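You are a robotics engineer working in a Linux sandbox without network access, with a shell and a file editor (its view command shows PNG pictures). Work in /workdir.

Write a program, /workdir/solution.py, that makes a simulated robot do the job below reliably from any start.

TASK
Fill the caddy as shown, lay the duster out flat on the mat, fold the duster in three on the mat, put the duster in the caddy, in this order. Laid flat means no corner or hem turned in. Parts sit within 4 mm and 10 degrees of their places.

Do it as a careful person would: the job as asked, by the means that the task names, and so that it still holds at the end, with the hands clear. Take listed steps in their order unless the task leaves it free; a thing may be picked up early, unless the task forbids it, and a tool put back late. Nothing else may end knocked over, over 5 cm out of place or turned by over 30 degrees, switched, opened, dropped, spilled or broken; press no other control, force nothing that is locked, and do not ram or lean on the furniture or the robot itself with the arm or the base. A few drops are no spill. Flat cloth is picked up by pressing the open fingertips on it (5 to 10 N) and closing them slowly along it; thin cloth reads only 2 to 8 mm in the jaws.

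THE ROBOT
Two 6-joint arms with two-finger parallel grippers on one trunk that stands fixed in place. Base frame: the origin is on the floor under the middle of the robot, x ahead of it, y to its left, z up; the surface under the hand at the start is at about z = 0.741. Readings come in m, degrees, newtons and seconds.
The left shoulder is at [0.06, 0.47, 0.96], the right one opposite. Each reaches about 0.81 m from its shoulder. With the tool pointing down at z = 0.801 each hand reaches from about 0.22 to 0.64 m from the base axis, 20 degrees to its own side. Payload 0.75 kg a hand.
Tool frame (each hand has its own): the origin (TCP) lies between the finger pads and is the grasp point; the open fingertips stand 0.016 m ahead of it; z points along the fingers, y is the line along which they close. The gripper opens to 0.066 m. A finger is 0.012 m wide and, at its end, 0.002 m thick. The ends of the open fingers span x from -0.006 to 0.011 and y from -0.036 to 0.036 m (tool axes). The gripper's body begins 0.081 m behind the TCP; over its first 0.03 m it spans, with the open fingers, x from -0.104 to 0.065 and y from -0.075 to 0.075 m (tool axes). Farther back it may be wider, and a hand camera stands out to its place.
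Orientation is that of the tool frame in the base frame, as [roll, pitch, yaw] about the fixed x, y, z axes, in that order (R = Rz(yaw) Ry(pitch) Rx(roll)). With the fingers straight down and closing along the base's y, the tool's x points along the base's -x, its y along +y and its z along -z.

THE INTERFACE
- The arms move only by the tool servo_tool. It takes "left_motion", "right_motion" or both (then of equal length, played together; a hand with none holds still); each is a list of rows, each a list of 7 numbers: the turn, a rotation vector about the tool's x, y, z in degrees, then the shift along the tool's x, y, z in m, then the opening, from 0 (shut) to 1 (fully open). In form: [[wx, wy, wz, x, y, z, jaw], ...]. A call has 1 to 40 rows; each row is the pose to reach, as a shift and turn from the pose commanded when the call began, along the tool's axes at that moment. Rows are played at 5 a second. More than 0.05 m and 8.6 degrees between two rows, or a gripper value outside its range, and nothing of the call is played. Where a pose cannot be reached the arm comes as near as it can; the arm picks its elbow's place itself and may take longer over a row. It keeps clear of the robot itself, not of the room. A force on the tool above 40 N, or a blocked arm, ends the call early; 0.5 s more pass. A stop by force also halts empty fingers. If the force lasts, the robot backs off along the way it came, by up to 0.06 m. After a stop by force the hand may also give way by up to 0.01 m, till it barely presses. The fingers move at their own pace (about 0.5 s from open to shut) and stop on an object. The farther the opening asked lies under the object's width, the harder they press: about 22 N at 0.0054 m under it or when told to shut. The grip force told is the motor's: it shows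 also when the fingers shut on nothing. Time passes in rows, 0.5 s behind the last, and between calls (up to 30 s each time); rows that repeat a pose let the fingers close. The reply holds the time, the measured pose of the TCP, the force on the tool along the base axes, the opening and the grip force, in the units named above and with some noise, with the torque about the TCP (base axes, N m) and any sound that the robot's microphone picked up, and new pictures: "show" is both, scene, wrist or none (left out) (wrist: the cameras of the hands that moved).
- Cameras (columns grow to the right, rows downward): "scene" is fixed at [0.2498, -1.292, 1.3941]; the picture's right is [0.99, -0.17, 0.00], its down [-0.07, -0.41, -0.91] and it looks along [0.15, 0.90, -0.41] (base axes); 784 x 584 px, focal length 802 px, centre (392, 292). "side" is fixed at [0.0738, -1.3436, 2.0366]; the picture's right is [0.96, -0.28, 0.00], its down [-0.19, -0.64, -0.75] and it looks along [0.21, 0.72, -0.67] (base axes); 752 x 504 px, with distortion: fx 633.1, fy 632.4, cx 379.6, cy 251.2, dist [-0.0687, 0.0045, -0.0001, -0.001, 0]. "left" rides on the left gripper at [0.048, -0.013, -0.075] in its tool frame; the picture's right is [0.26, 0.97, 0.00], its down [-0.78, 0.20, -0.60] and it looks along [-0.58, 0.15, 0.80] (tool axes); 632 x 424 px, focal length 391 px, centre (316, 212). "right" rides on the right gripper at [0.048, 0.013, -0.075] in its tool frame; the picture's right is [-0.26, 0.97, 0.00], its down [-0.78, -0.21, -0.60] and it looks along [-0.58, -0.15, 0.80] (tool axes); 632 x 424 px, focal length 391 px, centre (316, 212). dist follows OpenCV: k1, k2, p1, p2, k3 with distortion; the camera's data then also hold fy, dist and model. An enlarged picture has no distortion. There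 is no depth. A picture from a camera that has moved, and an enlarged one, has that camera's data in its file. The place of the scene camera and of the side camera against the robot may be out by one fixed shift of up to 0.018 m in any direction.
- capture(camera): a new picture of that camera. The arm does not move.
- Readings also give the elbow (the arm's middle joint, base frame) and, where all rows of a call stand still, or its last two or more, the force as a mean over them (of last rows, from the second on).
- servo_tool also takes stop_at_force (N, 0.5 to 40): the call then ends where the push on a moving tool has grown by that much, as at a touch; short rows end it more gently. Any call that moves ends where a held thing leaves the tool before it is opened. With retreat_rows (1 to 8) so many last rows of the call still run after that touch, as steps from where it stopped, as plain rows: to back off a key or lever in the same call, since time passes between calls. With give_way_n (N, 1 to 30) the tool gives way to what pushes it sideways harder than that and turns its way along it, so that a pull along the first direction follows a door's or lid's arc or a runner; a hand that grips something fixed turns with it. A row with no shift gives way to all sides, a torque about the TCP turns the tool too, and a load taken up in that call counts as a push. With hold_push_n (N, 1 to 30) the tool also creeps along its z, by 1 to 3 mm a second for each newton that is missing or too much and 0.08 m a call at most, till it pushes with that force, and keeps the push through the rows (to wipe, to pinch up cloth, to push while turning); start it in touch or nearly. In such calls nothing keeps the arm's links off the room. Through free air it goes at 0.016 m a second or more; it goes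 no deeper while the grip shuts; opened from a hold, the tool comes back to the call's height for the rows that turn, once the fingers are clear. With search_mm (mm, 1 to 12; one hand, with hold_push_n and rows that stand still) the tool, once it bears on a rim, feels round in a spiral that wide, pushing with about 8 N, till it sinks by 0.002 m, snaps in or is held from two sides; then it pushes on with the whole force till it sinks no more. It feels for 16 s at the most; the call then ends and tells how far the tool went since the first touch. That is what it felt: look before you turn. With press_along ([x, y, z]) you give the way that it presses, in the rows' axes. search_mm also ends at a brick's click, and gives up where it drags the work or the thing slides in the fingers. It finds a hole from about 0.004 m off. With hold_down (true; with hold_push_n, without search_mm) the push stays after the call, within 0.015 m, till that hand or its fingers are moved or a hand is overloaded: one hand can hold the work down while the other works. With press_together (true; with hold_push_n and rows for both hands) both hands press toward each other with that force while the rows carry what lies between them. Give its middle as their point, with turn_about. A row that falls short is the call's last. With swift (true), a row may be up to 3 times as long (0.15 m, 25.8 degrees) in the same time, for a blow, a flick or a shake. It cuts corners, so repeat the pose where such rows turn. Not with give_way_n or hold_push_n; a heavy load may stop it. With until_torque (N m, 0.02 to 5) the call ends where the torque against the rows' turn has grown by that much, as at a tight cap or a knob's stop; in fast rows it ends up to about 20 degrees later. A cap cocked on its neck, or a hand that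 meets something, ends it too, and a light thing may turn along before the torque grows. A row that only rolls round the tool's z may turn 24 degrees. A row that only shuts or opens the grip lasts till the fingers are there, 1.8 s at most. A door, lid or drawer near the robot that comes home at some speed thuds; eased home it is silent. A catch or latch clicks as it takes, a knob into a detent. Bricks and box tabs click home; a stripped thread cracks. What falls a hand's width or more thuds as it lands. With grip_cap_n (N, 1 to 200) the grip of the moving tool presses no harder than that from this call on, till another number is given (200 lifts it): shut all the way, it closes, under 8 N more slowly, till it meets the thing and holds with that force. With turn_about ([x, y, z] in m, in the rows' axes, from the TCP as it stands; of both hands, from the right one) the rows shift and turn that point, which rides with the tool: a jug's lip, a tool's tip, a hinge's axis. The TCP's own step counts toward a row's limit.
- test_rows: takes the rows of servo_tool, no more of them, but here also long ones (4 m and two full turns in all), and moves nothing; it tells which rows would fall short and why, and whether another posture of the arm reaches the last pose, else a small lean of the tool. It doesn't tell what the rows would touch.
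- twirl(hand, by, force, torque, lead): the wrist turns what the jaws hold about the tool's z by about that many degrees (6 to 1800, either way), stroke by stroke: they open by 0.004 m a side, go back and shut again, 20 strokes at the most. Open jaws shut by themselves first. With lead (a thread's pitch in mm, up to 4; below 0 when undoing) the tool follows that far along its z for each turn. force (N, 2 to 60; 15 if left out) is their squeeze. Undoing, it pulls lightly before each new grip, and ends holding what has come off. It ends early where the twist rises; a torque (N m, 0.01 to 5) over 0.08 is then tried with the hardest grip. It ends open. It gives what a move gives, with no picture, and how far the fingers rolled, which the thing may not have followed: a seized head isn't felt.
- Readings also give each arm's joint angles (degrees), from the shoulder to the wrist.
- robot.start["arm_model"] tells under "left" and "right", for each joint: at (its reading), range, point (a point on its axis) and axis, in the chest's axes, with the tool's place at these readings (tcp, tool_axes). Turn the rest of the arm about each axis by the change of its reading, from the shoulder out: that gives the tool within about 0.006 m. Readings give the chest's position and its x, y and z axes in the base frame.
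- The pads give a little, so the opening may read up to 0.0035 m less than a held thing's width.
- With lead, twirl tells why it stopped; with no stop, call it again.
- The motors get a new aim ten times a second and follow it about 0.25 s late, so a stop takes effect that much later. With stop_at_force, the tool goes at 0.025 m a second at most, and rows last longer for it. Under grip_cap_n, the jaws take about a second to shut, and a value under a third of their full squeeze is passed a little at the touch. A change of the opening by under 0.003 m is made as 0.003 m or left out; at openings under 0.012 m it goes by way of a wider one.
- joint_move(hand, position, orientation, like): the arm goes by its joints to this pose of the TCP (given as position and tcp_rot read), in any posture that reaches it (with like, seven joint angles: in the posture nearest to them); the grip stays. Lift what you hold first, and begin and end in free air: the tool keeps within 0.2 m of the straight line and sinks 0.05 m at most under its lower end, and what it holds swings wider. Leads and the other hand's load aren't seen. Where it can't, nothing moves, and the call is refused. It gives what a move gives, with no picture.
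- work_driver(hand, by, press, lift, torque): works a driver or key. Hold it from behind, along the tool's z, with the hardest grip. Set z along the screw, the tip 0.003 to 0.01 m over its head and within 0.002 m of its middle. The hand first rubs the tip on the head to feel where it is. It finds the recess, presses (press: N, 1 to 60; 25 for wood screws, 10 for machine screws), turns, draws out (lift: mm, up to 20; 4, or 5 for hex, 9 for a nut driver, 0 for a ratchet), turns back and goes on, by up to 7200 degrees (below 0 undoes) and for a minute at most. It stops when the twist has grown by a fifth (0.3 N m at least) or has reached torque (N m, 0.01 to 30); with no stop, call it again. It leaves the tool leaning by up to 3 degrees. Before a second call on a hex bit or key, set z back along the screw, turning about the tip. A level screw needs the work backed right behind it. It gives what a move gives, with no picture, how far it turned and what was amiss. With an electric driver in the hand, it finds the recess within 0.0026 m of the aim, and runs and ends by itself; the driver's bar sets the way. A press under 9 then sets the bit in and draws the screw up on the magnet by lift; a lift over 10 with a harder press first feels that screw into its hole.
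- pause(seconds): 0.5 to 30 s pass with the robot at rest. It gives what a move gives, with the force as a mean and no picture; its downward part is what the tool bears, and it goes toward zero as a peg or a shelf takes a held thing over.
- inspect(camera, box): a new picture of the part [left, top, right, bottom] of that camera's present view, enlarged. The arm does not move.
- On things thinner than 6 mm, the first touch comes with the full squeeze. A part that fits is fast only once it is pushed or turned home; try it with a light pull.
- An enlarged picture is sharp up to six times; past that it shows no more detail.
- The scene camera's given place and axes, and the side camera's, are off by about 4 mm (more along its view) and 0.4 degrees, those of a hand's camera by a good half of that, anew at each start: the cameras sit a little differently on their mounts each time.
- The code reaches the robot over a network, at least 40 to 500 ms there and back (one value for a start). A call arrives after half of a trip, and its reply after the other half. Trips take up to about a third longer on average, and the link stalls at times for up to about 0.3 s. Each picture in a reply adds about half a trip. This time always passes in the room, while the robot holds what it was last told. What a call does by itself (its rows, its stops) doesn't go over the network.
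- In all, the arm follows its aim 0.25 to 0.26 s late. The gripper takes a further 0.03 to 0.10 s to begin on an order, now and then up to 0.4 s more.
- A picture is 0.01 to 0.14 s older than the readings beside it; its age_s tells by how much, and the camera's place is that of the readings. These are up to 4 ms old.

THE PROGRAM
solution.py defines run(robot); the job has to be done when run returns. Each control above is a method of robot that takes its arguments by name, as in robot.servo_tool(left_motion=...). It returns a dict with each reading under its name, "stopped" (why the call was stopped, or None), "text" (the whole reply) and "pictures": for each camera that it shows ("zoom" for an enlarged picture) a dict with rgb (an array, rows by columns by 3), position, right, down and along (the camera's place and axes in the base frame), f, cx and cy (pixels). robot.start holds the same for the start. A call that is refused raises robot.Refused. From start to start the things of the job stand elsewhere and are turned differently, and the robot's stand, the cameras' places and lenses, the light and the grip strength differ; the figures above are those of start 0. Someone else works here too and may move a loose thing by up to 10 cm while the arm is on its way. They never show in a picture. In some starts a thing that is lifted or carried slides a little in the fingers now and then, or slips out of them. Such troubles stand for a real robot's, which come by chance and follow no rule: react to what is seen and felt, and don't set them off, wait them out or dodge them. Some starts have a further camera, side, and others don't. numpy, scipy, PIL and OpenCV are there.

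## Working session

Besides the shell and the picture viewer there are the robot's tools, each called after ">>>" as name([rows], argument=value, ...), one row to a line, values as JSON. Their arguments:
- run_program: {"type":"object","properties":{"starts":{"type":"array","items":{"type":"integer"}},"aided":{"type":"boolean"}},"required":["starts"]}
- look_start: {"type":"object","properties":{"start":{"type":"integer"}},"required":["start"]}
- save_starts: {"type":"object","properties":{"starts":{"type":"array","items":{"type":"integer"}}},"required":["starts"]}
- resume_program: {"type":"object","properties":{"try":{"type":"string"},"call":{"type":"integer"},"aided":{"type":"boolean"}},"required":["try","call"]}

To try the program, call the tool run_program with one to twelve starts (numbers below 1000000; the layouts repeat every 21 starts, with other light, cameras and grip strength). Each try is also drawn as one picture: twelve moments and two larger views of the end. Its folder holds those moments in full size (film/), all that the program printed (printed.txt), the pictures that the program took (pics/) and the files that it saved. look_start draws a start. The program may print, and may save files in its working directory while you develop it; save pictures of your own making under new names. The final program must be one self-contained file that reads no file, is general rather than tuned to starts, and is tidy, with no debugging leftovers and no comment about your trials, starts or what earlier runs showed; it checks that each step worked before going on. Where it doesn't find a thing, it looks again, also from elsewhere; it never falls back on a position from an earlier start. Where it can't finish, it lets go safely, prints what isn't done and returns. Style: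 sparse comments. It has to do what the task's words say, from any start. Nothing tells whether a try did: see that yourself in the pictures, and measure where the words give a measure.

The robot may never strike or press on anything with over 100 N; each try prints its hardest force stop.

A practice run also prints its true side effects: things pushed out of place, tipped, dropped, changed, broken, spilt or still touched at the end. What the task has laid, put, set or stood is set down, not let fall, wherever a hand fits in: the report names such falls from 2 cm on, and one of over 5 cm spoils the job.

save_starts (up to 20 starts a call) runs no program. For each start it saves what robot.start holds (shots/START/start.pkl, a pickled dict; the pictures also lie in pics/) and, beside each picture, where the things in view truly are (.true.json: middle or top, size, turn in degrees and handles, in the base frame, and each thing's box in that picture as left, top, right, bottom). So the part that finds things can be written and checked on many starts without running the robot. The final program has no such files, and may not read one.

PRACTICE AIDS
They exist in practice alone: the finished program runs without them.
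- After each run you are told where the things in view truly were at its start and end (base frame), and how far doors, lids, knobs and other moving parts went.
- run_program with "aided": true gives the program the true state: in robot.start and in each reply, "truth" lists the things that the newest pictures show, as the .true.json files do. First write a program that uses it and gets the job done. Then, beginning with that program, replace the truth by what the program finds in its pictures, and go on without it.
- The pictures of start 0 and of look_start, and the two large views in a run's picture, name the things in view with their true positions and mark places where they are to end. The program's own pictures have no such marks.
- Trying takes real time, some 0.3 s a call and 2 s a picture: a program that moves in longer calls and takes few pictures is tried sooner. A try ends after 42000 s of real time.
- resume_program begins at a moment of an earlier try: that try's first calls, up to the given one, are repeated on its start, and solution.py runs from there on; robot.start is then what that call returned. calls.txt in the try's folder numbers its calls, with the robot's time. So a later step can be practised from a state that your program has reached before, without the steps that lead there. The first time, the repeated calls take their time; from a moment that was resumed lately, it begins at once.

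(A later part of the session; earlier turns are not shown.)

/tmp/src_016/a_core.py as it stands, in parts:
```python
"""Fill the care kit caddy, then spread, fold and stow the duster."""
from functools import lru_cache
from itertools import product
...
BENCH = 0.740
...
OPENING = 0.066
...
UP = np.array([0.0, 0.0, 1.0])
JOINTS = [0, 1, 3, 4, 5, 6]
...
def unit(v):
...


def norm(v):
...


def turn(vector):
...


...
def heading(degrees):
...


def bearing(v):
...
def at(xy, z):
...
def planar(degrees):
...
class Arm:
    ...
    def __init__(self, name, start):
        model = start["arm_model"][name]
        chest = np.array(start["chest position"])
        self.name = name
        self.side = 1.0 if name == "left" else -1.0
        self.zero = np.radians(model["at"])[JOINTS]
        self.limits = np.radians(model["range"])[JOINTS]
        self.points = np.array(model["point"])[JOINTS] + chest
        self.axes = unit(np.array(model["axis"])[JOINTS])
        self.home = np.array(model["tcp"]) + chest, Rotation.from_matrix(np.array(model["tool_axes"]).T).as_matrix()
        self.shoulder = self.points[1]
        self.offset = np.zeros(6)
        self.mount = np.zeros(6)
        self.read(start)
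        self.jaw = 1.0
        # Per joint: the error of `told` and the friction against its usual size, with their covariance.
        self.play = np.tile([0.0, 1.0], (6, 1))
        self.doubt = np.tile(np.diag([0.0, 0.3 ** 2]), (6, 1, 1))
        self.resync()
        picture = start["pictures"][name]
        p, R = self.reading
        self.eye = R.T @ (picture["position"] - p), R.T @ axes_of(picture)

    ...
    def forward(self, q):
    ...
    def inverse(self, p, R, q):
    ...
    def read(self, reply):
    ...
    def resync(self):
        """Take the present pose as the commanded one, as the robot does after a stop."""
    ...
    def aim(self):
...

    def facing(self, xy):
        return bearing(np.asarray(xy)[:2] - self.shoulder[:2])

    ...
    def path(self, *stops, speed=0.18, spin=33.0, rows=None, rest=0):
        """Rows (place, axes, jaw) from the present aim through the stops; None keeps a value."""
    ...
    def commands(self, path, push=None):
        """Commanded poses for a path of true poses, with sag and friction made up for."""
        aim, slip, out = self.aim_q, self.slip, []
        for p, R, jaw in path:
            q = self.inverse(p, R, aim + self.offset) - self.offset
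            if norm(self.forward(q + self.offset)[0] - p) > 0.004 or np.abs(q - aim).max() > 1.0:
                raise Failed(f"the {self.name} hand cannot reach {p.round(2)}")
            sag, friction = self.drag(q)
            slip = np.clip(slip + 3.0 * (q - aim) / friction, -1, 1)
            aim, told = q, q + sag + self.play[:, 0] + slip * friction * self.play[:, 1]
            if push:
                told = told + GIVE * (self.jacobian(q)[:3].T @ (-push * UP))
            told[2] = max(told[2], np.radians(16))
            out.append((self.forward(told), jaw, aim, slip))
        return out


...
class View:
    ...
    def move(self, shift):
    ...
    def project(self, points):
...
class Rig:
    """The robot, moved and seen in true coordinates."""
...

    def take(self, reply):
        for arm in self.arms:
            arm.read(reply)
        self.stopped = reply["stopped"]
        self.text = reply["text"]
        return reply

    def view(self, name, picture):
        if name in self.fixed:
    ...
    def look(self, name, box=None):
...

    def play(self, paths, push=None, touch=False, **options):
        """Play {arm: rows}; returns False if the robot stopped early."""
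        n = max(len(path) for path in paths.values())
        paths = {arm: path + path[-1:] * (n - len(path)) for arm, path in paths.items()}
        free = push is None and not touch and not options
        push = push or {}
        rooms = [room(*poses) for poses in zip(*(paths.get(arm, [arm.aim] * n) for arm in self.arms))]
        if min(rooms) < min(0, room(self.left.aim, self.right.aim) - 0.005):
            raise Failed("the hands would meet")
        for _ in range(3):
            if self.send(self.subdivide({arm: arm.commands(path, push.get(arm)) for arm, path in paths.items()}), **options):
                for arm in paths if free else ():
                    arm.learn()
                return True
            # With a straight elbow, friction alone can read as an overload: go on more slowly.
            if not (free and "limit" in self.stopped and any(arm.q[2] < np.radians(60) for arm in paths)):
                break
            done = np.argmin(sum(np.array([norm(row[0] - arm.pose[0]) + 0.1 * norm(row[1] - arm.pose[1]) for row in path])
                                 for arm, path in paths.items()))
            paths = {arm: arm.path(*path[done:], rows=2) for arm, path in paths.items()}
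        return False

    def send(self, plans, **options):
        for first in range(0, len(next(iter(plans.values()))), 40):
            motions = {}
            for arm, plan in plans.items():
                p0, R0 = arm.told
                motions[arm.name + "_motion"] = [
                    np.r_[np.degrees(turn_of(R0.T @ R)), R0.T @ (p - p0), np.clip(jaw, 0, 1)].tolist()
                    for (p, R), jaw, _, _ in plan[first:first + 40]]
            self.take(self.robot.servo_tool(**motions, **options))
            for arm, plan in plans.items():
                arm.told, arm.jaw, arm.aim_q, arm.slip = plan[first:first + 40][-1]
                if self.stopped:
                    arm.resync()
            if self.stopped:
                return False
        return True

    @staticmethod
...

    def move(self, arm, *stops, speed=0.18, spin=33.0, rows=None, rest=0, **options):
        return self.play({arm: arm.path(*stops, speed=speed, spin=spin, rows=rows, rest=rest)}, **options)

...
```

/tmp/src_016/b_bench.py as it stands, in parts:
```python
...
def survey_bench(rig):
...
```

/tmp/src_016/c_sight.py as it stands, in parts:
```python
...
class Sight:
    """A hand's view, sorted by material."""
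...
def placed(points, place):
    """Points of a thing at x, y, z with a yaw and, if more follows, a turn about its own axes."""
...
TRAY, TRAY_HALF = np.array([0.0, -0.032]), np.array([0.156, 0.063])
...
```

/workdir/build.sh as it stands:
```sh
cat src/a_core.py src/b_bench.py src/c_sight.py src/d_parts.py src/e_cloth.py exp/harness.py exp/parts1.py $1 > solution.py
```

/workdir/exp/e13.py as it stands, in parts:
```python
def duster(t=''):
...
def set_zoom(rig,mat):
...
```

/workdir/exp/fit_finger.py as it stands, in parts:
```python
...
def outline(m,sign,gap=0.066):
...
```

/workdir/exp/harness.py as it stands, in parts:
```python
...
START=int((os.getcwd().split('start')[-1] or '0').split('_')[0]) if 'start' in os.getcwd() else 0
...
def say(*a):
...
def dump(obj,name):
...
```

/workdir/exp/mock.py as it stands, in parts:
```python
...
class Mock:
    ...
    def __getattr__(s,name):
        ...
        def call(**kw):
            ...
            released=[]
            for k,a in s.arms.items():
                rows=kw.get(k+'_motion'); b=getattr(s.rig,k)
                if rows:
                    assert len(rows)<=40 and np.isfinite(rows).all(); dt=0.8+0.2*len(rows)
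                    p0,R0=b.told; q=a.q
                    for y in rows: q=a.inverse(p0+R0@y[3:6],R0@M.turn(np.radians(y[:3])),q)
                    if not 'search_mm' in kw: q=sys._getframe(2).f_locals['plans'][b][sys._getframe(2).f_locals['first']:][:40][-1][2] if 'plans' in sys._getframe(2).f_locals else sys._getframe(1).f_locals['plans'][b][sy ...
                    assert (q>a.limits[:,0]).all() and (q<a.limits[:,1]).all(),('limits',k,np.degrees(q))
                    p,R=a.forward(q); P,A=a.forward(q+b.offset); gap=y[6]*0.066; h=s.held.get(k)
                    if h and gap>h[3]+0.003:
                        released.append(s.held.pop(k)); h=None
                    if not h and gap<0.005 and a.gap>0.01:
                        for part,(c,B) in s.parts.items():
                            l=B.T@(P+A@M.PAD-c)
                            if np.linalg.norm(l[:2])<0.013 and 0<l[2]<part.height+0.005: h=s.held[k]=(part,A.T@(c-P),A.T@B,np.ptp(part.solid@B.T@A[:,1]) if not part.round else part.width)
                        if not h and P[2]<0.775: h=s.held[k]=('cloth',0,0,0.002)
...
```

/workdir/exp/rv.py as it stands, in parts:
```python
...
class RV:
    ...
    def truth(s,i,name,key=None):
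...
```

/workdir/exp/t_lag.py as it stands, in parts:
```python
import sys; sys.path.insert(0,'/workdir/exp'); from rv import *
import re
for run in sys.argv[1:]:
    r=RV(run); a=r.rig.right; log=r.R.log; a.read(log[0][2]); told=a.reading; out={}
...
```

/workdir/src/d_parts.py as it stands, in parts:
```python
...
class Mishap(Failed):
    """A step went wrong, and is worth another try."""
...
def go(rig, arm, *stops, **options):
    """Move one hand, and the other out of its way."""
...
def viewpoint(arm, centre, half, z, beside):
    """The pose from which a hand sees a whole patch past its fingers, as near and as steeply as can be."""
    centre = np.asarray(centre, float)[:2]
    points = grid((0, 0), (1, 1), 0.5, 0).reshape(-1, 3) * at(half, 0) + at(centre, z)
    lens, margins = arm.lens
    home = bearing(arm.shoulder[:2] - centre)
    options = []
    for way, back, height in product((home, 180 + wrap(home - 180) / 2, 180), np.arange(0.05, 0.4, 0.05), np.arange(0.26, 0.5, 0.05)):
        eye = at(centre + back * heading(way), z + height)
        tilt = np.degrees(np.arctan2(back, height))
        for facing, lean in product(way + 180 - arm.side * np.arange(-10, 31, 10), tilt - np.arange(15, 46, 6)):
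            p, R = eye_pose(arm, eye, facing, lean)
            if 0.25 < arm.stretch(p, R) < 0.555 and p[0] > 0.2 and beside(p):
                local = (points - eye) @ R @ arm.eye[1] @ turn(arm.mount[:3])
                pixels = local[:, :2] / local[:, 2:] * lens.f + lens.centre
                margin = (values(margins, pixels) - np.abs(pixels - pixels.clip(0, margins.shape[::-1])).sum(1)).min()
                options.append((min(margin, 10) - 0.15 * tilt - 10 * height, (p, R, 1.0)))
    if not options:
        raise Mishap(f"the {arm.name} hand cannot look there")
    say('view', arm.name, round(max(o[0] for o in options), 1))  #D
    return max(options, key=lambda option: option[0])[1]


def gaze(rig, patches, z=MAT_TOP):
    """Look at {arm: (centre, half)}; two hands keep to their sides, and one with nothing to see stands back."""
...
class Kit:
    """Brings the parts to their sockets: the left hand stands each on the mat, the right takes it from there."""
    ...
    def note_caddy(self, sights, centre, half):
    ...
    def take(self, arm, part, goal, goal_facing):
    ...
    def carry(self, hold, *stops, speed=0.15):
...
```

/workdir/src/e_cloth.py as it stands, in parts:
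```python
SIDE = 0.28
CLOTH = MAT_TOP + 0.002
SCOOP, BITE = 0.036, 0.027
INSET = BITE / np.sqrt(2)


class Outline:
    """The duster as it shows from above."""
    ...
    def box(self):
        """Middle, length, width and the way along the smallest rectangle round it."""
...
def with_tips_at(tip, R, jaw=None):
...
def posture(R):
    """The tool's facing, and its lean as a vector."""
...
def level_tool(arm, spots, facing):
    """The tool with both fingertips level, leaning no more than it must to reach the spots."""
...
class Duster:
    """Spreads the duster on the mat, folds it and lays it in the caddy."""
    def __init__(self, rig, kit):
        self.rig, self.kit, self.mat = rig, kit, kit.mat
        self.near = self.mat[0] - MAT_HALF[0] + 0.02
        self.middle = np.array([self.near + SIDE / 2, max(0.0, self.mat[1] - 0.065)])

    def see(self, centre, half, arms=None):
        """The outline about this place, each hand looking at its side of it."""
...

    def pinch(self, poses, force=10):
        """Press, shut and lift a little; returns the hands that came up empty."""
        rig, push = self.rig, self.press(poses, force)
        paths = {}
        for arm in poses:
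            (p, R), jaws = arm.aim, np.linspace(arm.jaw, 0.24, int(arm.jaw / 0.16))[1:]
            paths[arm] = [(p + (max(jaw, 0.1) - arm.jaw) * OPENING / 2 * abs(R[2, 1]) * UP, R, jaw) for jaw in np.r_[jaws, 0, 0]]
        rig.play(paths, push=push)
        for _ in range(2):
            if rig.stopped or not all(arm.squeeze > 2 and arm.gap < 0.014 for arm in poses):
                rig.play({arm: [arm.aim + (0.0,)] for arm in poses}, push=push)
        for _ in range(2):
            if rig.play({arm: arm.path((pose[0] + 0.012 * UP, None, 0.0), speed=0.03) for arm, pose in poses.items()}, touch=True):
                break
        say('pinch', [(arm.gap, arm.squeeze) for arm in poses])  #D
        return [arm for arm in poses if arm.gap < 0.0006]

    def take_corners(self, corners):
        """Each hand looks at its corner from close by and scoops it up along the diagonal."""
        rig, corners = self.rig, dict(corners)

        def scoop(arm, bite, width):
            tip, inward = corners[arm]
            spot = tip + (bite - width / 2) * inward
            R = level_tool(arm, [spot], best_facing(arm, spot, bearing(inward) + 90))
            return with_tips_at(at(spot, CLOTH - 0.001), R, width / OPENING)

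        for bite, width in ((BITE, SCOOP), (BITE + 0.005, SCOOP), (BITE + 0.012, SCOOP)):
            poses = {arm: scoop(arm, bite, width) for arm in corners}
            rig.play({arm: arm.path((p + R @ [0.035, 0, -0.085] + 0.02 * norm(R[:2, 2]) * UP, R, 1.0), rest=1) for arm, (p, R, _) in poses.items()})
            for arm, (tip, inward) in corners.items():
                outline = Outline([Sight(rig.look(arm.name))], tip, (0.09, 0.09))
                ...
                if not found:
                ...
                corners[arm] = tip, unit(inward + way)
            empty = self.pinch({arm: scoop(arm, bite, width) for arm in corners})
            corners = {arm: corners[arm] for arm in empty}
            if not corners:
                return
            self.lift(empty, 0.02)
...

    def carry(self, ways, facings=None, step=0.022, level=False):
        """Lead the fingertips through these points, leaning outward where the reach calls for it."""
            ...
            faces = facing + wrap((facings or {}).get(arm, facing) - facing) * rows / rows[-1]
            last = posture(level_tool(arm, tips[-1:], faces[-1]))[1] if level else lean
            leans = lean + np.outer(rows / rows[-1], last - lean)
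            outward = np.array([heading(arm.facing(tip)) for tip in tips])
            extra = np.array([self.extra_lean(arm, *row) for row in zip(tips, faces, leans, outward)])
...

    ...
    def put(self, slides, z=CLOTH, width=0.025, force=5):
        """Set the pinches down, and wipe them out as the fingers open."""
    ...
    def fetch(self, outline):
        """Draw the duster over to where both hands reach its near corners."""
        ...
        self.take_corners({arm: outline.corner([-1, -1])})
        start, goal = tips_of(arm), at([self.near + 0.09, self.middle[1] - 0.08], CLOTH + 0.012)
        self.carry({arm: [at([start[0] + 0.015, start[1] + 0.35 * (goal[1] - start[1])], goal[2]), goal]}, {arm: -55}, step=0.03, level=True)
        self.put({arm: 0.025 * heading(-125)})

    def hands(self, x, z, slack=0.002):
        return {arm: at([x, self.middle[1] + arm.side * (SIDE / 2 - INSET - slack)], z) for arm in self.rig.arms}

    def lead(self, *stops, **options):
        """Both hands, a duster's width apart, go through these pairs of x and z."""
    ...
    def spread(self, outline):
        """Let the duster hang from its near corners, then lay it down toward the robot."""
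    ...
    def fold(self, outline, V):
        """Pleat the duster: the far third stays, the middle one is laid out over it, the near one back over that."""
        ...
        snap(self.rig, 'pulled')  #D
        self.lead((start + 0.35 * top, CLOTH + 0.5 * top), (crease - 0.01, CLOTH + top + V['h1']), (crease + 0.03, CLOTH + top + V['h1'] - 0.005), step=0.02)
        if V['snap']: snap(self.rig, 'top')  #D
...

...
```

```bash
cd /workdir && python3 - <<'E'
import re
def sub(f,a,b,n=1):
    s=open(f).read(); assert s.count(a)>=1,(f,a); open(f,'w').write(s.replace(a,b) if n==0 else s.replace(a,b,n))
A='src/a_core.py'
sub(A,'from functools import lru_cache','import re\nfrom functools import lru_cache')
sub(A,'''        self.limits = np.radians(model["range"])[JOINTS]
''','''        self.limits = np.radians(np.array(model["range"])[JOINTS] + [1, -1]).T
        self.limits[0, 2] = np.radians(16)
''')
sub(A,'''            told[2] = max(told[2], np.radians(16))
            out.append((self.forward(told), jaw, aim, slip))''','''            out.append((self.forward(told.clip(*self.limits)), jaw, aim, slip))''')
sub(A,'''                    told[2] = max(told[2], np.radians(16))
                    plans[arm] = [(arm.forward(told), arm.jaw, arm.aim_q, slip)]''','''                    plans[arm] = [(arm.forward(told.clip(*arm.limits)), arm.jaw, arm.aim_q, slip)]''')
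sub(A,'''            self.take(self.robot.servo_tool(**motions, **options))
            for arm, plan in plans.items():
                arm.told, arm.jaw, arm.aim_q, arm.slip = plan[first:first + 40][-1]
                if self.stopped:
                    arm.resync()
            if self.stopped:
                return False
        return True
''','''            reply = self.robot.servo_tool(**motions)
            for arm in self.arms:
                arm.read(reply)
            # A row that falls short ends the call and stays the commanded one.
            short = re.search(r"out of reach.*?row (\\d+)", reply["text"])
            for arm, plan in plans.items():
                arm.told, arm.jaw, arm.aim_q, arm.slip = plan[first:first + (int(short[1]) if short else 40)][-1]
                if reply["stopped"]:
                    arm.resync()
            self.stopped = reply["stopped"] or (short and short[0])
            if short: say('SHORT', reply["text"][short.start() - 11:].split('\\n')[0])  #D
            if self.stopped:
                return False
        return True
''')
sub(A,'''    def take(self, reply):
        for arm in self.arms:
            arm.read(reply)
        self.stopped = reply["stopped"]
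        self.text = reply["text"]
        return reply

''','')
sub(A,'def send(self, plans, **options):','def send(self, plans):')
sub(A,'def play(self, paths, push=None, touch=False, **options):','def play(self, paths, push=None, touch=False):')
sub(A,'free = push is None and not touch and not options','free = push is None and not touch')
sub(A,'for arm, path in paths.items()}), **options):','for arm, path in paths.items()})):')
sub(A,'''    def move(self, arm, *stops, speed=0.18, spin=33.0, rows=None, rest=0, **options):
        return self.play({arm: arm.path(*stops, speed=speed, spin=spin, rows=rows, rest=rest)}, **options)''','''    def move(self, arm, *stops, **options):
        return self.play({arm: arm.path(*stops, **options)})''')
sub(A,'''    def facing(self, xy):''','''    def within_limits(self, p, R):
        q = self.inverse(p, R, self.zero) - self.offset
        return np.abs(q - q.clip(*self.limits)).max() == 0

    def facing(self, xy):''')
D='src/d_parts.py'
sub(D,'''    if not options:
        raise Mishap(f"the {arm.name} hand cannot look there")
    say('view', arm.name, round(max(o[0] for o in options), 1))  #D
    return max(options, key=lambda option: option[0])[1]
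''','''    for _, pose in sorted(options, key=lambda option: -option[0]):
        if arm.within_limits(*pose[:2]):
            say('view', arm.name, round(_, 1))  #D
            return pose
    raise Mishap(f"the {arm.name} hand cannot look there")
''')
C='src/e_cloth.py'
sub(C,'''    def pinch(self, poses, force=10):''','''    def pinch(self, poses, force=10, sweep=np.zeros(3), spy=None):''')
sub(C,'''        paths = {}
        for arm in poses:
            (p, R), jaws = arm.aim, np.linspace(arm.jaw, 0.24, int(arm.jaw / 0.16))[1:]
            paths[arm] = [(p + (max(jaw, 0.1) - arm.jaw) * OPENING / 2 * abs(R[2, 1]) * UP, R, jaw) for jaw in np.r_[jaws, 0, 0]]
''','''        if spy: spy('pressed')  #D
        paths = {}
        for arm in poses:
            (p, R), jaws = arm.aim, np.linspace(arm.jaw, 0.24, int(arm.jaw / (0.08 if sweep.any() else 0.16)))[1:]
            drift = OPENING / 2 * (sweep - abs(R[2, 1]) * UP)
            paths[arm] = [(p + (arm.jaw - max(jaw, 0.1)) * drift, R, jaw) for jaw in np.r_[jaws, 0, 0]]
''')
sub(C,'''        for _ in range(2):
            if rig.play({arm: arm.path((pose[0] + 0.012 * UP, None, 0.0), speed=0.03) for arm, pose in poses.items()}, touch=True):''','''        if spy: spy('shut')  #D
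        for _ in range(2):
            if rig.play({arm: arm.path((at(arm.aim[0], pose[0][2] + 0.012), None, 0.0), speed=0.03) for arm, pose in poses.items()}, touch=True):''')
sub(C,'''            empty = self.pinch({arm: scoop(arm, bite, width) for arm in corners})
''','''            empty = self.pinch({arm: scoop(arm, bite, width) for arm in corners})
            self.insets.update(dict.fromkeys(corners, bite / np.sqrt(2)))
''')
sub(C,'''        self.near = self.mat[0]''','''        self.insets = {}
        self.near = self.mat[0]''')
sub(C,'''    def carry(self, ways, facings=None, step=0.022, level=False):''','''    def carry(self, ways, facings=None, step=0.022):''')
sub(C,'''            last = posture(level_tool(arm, tips[-1:], faces[-1]))[1] if level else lean
            leans = lean + np.outer(rows / rows[-1], last - lean)
''','''            leans = np.outer(1 - rows / rows[-1], lean)
''')
sub(C,', level=True','',0)
sub(C,'''at([self.near + 0.09, self.middle[1] - 0.08], CLOTH + 0.012)''','''at([0.41, self.middle[1] - 0.08], CLOTH + 0.012)''')
sub(C,'''    def hands(self, x, z, slack=0.002):
        return {arm: at([x, self.middle[1] + arm.side * (SIDE / 2 - INSET - slack)], z) for arm in self.rig.arms}
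''','''    def hands(self, x, z, shift=0.0):
        return {arm: at([x + inset - INSET + arm.side * TWIST, self.middle[1] + shift + arm.side * (SIDE / 2 - inset - 0.002)], z)
                for arm, inset in self.insets.items()}
''')
sub(C,'INSET = BITE / np.sqrt(2)\n','INSET = BITE / np.sqrt(2)\nTWIST = 0.004\n')
s=open(C).read(); i=s.index("        self.lead((start + 0.35 * top"); 
s=s[:i]+'''        shift = V['shift']
        self.lead((start + 0.35 * top, CLOTH + 0.5 * top), (crease - 0.01, CLOTH + top - 0.01, shift), (crease + 0.03, CLOTH + top - 0.015, shift), step=0.02)
        self.lead((crease + third + 0.009, CLOTH + third - INSET + 0.008, shift), step=0.015)
        self.lead((crease + third - 0.03, CLOTH + third - INSET + 0.005, shift), (crease + INSET + 0.005, CLOTH + 0.02, shift), step=0.012)
        self.put({arm: 0.025 * unit([-1, arm.side]) for arm in self.rig.arms}, z=CLOTH + 0.002, force=3)

    def stow(self, outline, V):
        """Scoop up all three layers at the strip's end, let it hang, and lay it along the tray."""
        rig, arm = self.rig, self.rig.right
        edge, width, bank, force, sweep = V['scoop']
        middle, _, _, along = outline.box()
        along = along * np.sign(along[1])
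        offsets = outline.rim - middle
        end = (offsets @ along)[np.abs(offsets @ planar(90) @ along) < 0.012].min()
        spot = middle + (end + edge + width / 2) * along
        facing = bearing(along) - 90
        R = turn(np.radians(bank) * at(heading(facing), 0)) @ level_tool(arm, [spot], facing)
        pose = with_tips_at(at(spot, CLOTH - 0.001 + width / 2 * abs(R[2, 1])), R, width / OPENING)
        go(rig, arm, (pose[0] + R @ [0.035, 0, -0.085], R, 1.0), rest=1)
        close = Outline([Sight(rig.look(arm.name))], spot, (0.09, 0.09))
        offsets = close.rim - middle
        shift = (offsets @ along)[np.abs(offsets @ planar(90) @ along) < 0.012].min() - end
        say('end', middle + end * along, round(shift * 1e3, 1))  #D
        shift = np.clip(shift, -0.01, 0.01) * along
        spot, pose = spot + shift, (pose[0] + at(shift, 0),) + pose[1:]
        spy = lambda t: closeup(rig, at(spot, 0.765), t)  #D
        spy('before')  #D
        if self.pinch({arm: pose}, force, sweep * at(along, 0), spy):
            raise Mishap("the folded duster could not be picked up")
        rig.look("right")  #D
        tray, way = placed(at(TRAY, 0), self.kit.caddy)[:2], heading(self.kit.caddy[3])
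        bite = edge + width
        floor, hang = BENCH + 0.006, SIDE - bite + 0.01
        self.carry({arm: [at(spot + 0.015 * along, 0.80)]}, step=0.025)
        spy('raised')  #D
        self.carry({arm: [at(spot + 0.04 * along - [0.03, 0], 1.0), at(spot - [0.06, 0], 1.11)]}, step=0.025)
        closeup(rig, at(spot - [0.06, 0], 0.97), 'hung', 0.18)  #D
        self.carry({arm: [at(tray - 0.02 * way, 1.11), at(tray + 0.125 * way, floor + hang + 0.045)]}, {arm: bearing(way) - 90}, step=0.015)
        closeup(rig, at(tray + 0.1 * way, 0.9), 'above', 0.18)  #D
        near = bite - SIDE / 2 - 0.008
        self.carry({arm: [at(tray + 0.128 * way, floor + hang), at(tray + (near + 0.025) * way, floor + 0.04), at(tray + near * way, floor + 0.018)]},
                   step=0.015)
        closeup(rig, at(tray, 0.77), 'down', 0.18)  #D
        self.put({arm: -0.008 * way}, z=floor + 0.005, width=0.036, force=3)
        return tray
'''
open(C,'w').write(s)
open('exp/parts1.py','a').write('''def closeup(rig,p,t='',half=0.06):
    v=rig.view('scene',rig.robot.start['pictures']['scene']); uv=v.project(p); r=half*v.f[0]/norm(p-v.c)*np.array([1.33,1])
    lim=np.array(v.rgb.shape[1::-1])-1; lo,hi=np.clip(uv-r,0,lim-20),np.clip(uv+r,20,lim)
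    try: rig.look('scene',np.r_[lo,hi])
    except Exception as e: say('nozoom',e)
    duster(t)
''')
open('exp/e14.py','w').write('''VAR={1:0,2:1,3:2,6:3,9:4,10:5,12:0,13:1,15:2,16:3,22:4,23:5}
def main(robot):
    k=VAR.get(START-63,0)
    V=dict(shift=[0,0,0,0.012,0.012,0.012][k],scoop=[(-0.005,0.045,5,12,1),(-0.005,0.06,4,14,0),(-0.005,0.035,6,12,1),(0.004,0.045,4,12,0),(0.004,0.04,4,12,1),(-0.004,0.045,5,12,1)][k])
    rig=Rig(robot); mat,seen=survey_bench(rig); kit=Kit(rig,mat,seen); D=Duster(rig,kit); dump((rig,kit),'survey'); L,R=rig.arms; set_zoom(rig,mat)
    say('gauge',mat[:2]-truth('mat')['top'][:2],V)
    kit.note_caddy(gaze(rig,{R:(kit.caddy[:2]+[0,0.03],(0.16,0.08))},0.78),kit.caddy[:2],(0.1,0.1))
    stage=0
    for k in range(5):
        try:
            if stage==0: D.fetch(D.see(mat[:2]+[0.08,0.3],(0.16,0.15),[L])); stage=1
            if stage==1: D.spread(D.see(D.middle+[0.01,0.05],(0.17,0.19))); stage=2
            o=D.see(D.middle,(0.16,0.165))
            if o.area<0.93*SIDE**2: D.spread(o); continue
            dump((rig,kit),'flat'); D.fold(o,V); break
        except Mishap as e:
            say('MISHAP',e); rig.play({a:a.path((None,None,1.0),(at(a.aim[0],max(a.aim[0][2],0.86)),)) for a in rig.arms})
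    o=D.see(np.array([0.49,D.middle[1]]),(0.08,0.165)); dump((rig,kit),'folded')
    tray=D.stow(o,V); Outline(gaze(rig,{R:(tray,(0.17,0.08))}),tray,(0.2,0.12)); duster('end')
''')
E
sed -i "s/assert (q>a.limits\[:,0\]).all() and (q<a.limits\[:,1\]).all()/assert (q>a.limits[0]-0.02).all() and (q<a.limits[1]+0.02).all()/" exp/mock.py
sh build.sh exp/e14.py; for x in "014_start19 64" "013_start16 79" "017_start46 69" "017_start58 72"; do python3 exp/mock.py runs/$x; done; grep -h 'MISHAP\|view' /tmp/mock/x_start{64,79,69,72}/notes.txt | cut -d']' -f2 | tr '\n' ';'
```

```text
crash
[18 t=19] CRASH Traceback (most recent call last): File "/workdir/solution.py", line 1647, in run try: main(TAP) ~~~~^^^^^ File "/workdir/solution.py", line 1671, in main rig=Rig(robot); mat,seen=survey_bench(rig); kit=Kit(rig,mat,seen); D=Duster(rig,kit); dump((rig,kit),'survey'); L,R=rig.arms; set_zoom(rig,mat) ^^^^^^^^ NameError: name 'set_zoom' is not defined 
[18 t=19] end
 calls 0 shots 0 sim 19 cpu 6
crash
[18 t=22] CRASH Traceback (most recent call last): File "/workdir/solution.py", line 1647, in run try: main(TAP) ~~~~^^^^^ File "/workdir/solution.py", line 1671, in main rig=Rig(robot); mat,seen=survey_bench(rig); kit=Kit(rig,mat,seen); D=Duster(rig,kit); dump((rig,kit),'survey'); L,R=rig.arms; set_zoom(rig,mat) ^^^^^^^^ NameError: name 'set_zoom' is not defined 
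[18 t=22] end
 calls 0 shots 0 sim 22 cpu 7
crash
[18 t=22] CRASH Traceback (most recent call last): File "/workdir/solution.py", line 1647, in run try: main(TAP) ~~~~^^^^^ File "/workdir/solution.py", line 1671, in main rig=Rig(robot); mat,seen=survey_bench(rig); kit=Kit(rig,mat,seen); D=Duster(rig,kit); dump((rig,kit),'survey'); L,R=rig.arms; set_zoom(rig,mat) ^^^^^^^^ NameError: name 'set_zoom' is not defined 
[18 t=22] end
 calls 0 shots 0 sim 22 cpu 7
crash
[18 t=26] CRASH Traceback (most recent call last): File "/workdir/solution.py", line 1647, in run try: main(TAP) ~~~~^^^^^ File "/workdir/solution.py", line 1671, in main rig=Rig(robot); mat,seen=survey_bench(rig); kit=Kit(rig,mat,seen); D=Duster(rig,kit); dump((rig,kit),'survey'); L,R=rig.arms; set_zoom(rig,mat) ^^^^^^^^ NameError: name 'set_zoom' is not defined 
[18 t=26] end
 calls 0 shots 0 sim 26 cpu 7
```

```bash
cd /workdir && sed -n 1,10p exp/e13.py >> exp/parts1.py && sh build.sh exp/e14.py; for x in "014_start19 64" "013_start16 79" "017_start46 69" "017_start58 72"; do python3 exp/mock.py runs/$x; done; grep -h 'MISHAP\|view' /tmp/mock/x_start{64,79,69,72}/notes.txt | cut -d']' -f2 | tr '\n' ';'
```

```text
[94 t=140] end duster [[0.44, 0.455, 0.74], [0.43, 0.176, 0.744], [0.714, 0.167, 0.741], [0.718, 0.447, 0.741]] 1.0 0.746
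[94 t=140] end
 calls 76 shots 16 sim 140 cpu 11
[94 t=140] end duster [[0.513, 0.531, 0.741], [0.562, 0.31, 0.746], [0.733, 0.361, 0.742], [0.726, 0.53, 0.742]] 0.51 0.786
[94 t=140] end
 calls 76 shots 16 sim 140 cpu 11
[94 t=140] end duster [[0.43, 0.59, 0.741], [0.438, 0.312, 0.744], [0.721, 0.32, 0.741], [0.71, 0.599, 0.741]] 1.0 0.744
[94 t=140] end
 calls 76 shots 16 sim 140 cpu 11
[94 t=145] end duster [[0.513, 0.531, 0.741], [0.562, 0.31, 0.746], [0.733, 0.361, 0.742], [0.726, 0.53, 0.742]] 0.51 0.786
[94 t=145] end
 calls 76 shots 16 sim 145 cpu 10
 view right 4.1; view left -2.9; view left -13.0; view right -17.2; view left -2.0; view right -1.4; view left 1.7; view right 2.0; view right 3.0; view right 3.0; view left -7.4; view left -4.3; view right -10.8; view left -0.2; view right 0.4; view left 2.0; view right 2.0; view right 3.0; view right 3.0; view left -9.8; view left -6.0; view right -17.7; view left 0.4; view right 0.4; view left 2.0; view right 1.2; view right 3.0; view right 3.0; view left -3.0; view left -10.9; view right -13.0; view left -0.6; view right 0.4; view left 2.0; view right 1.2; view right 3.0;
```

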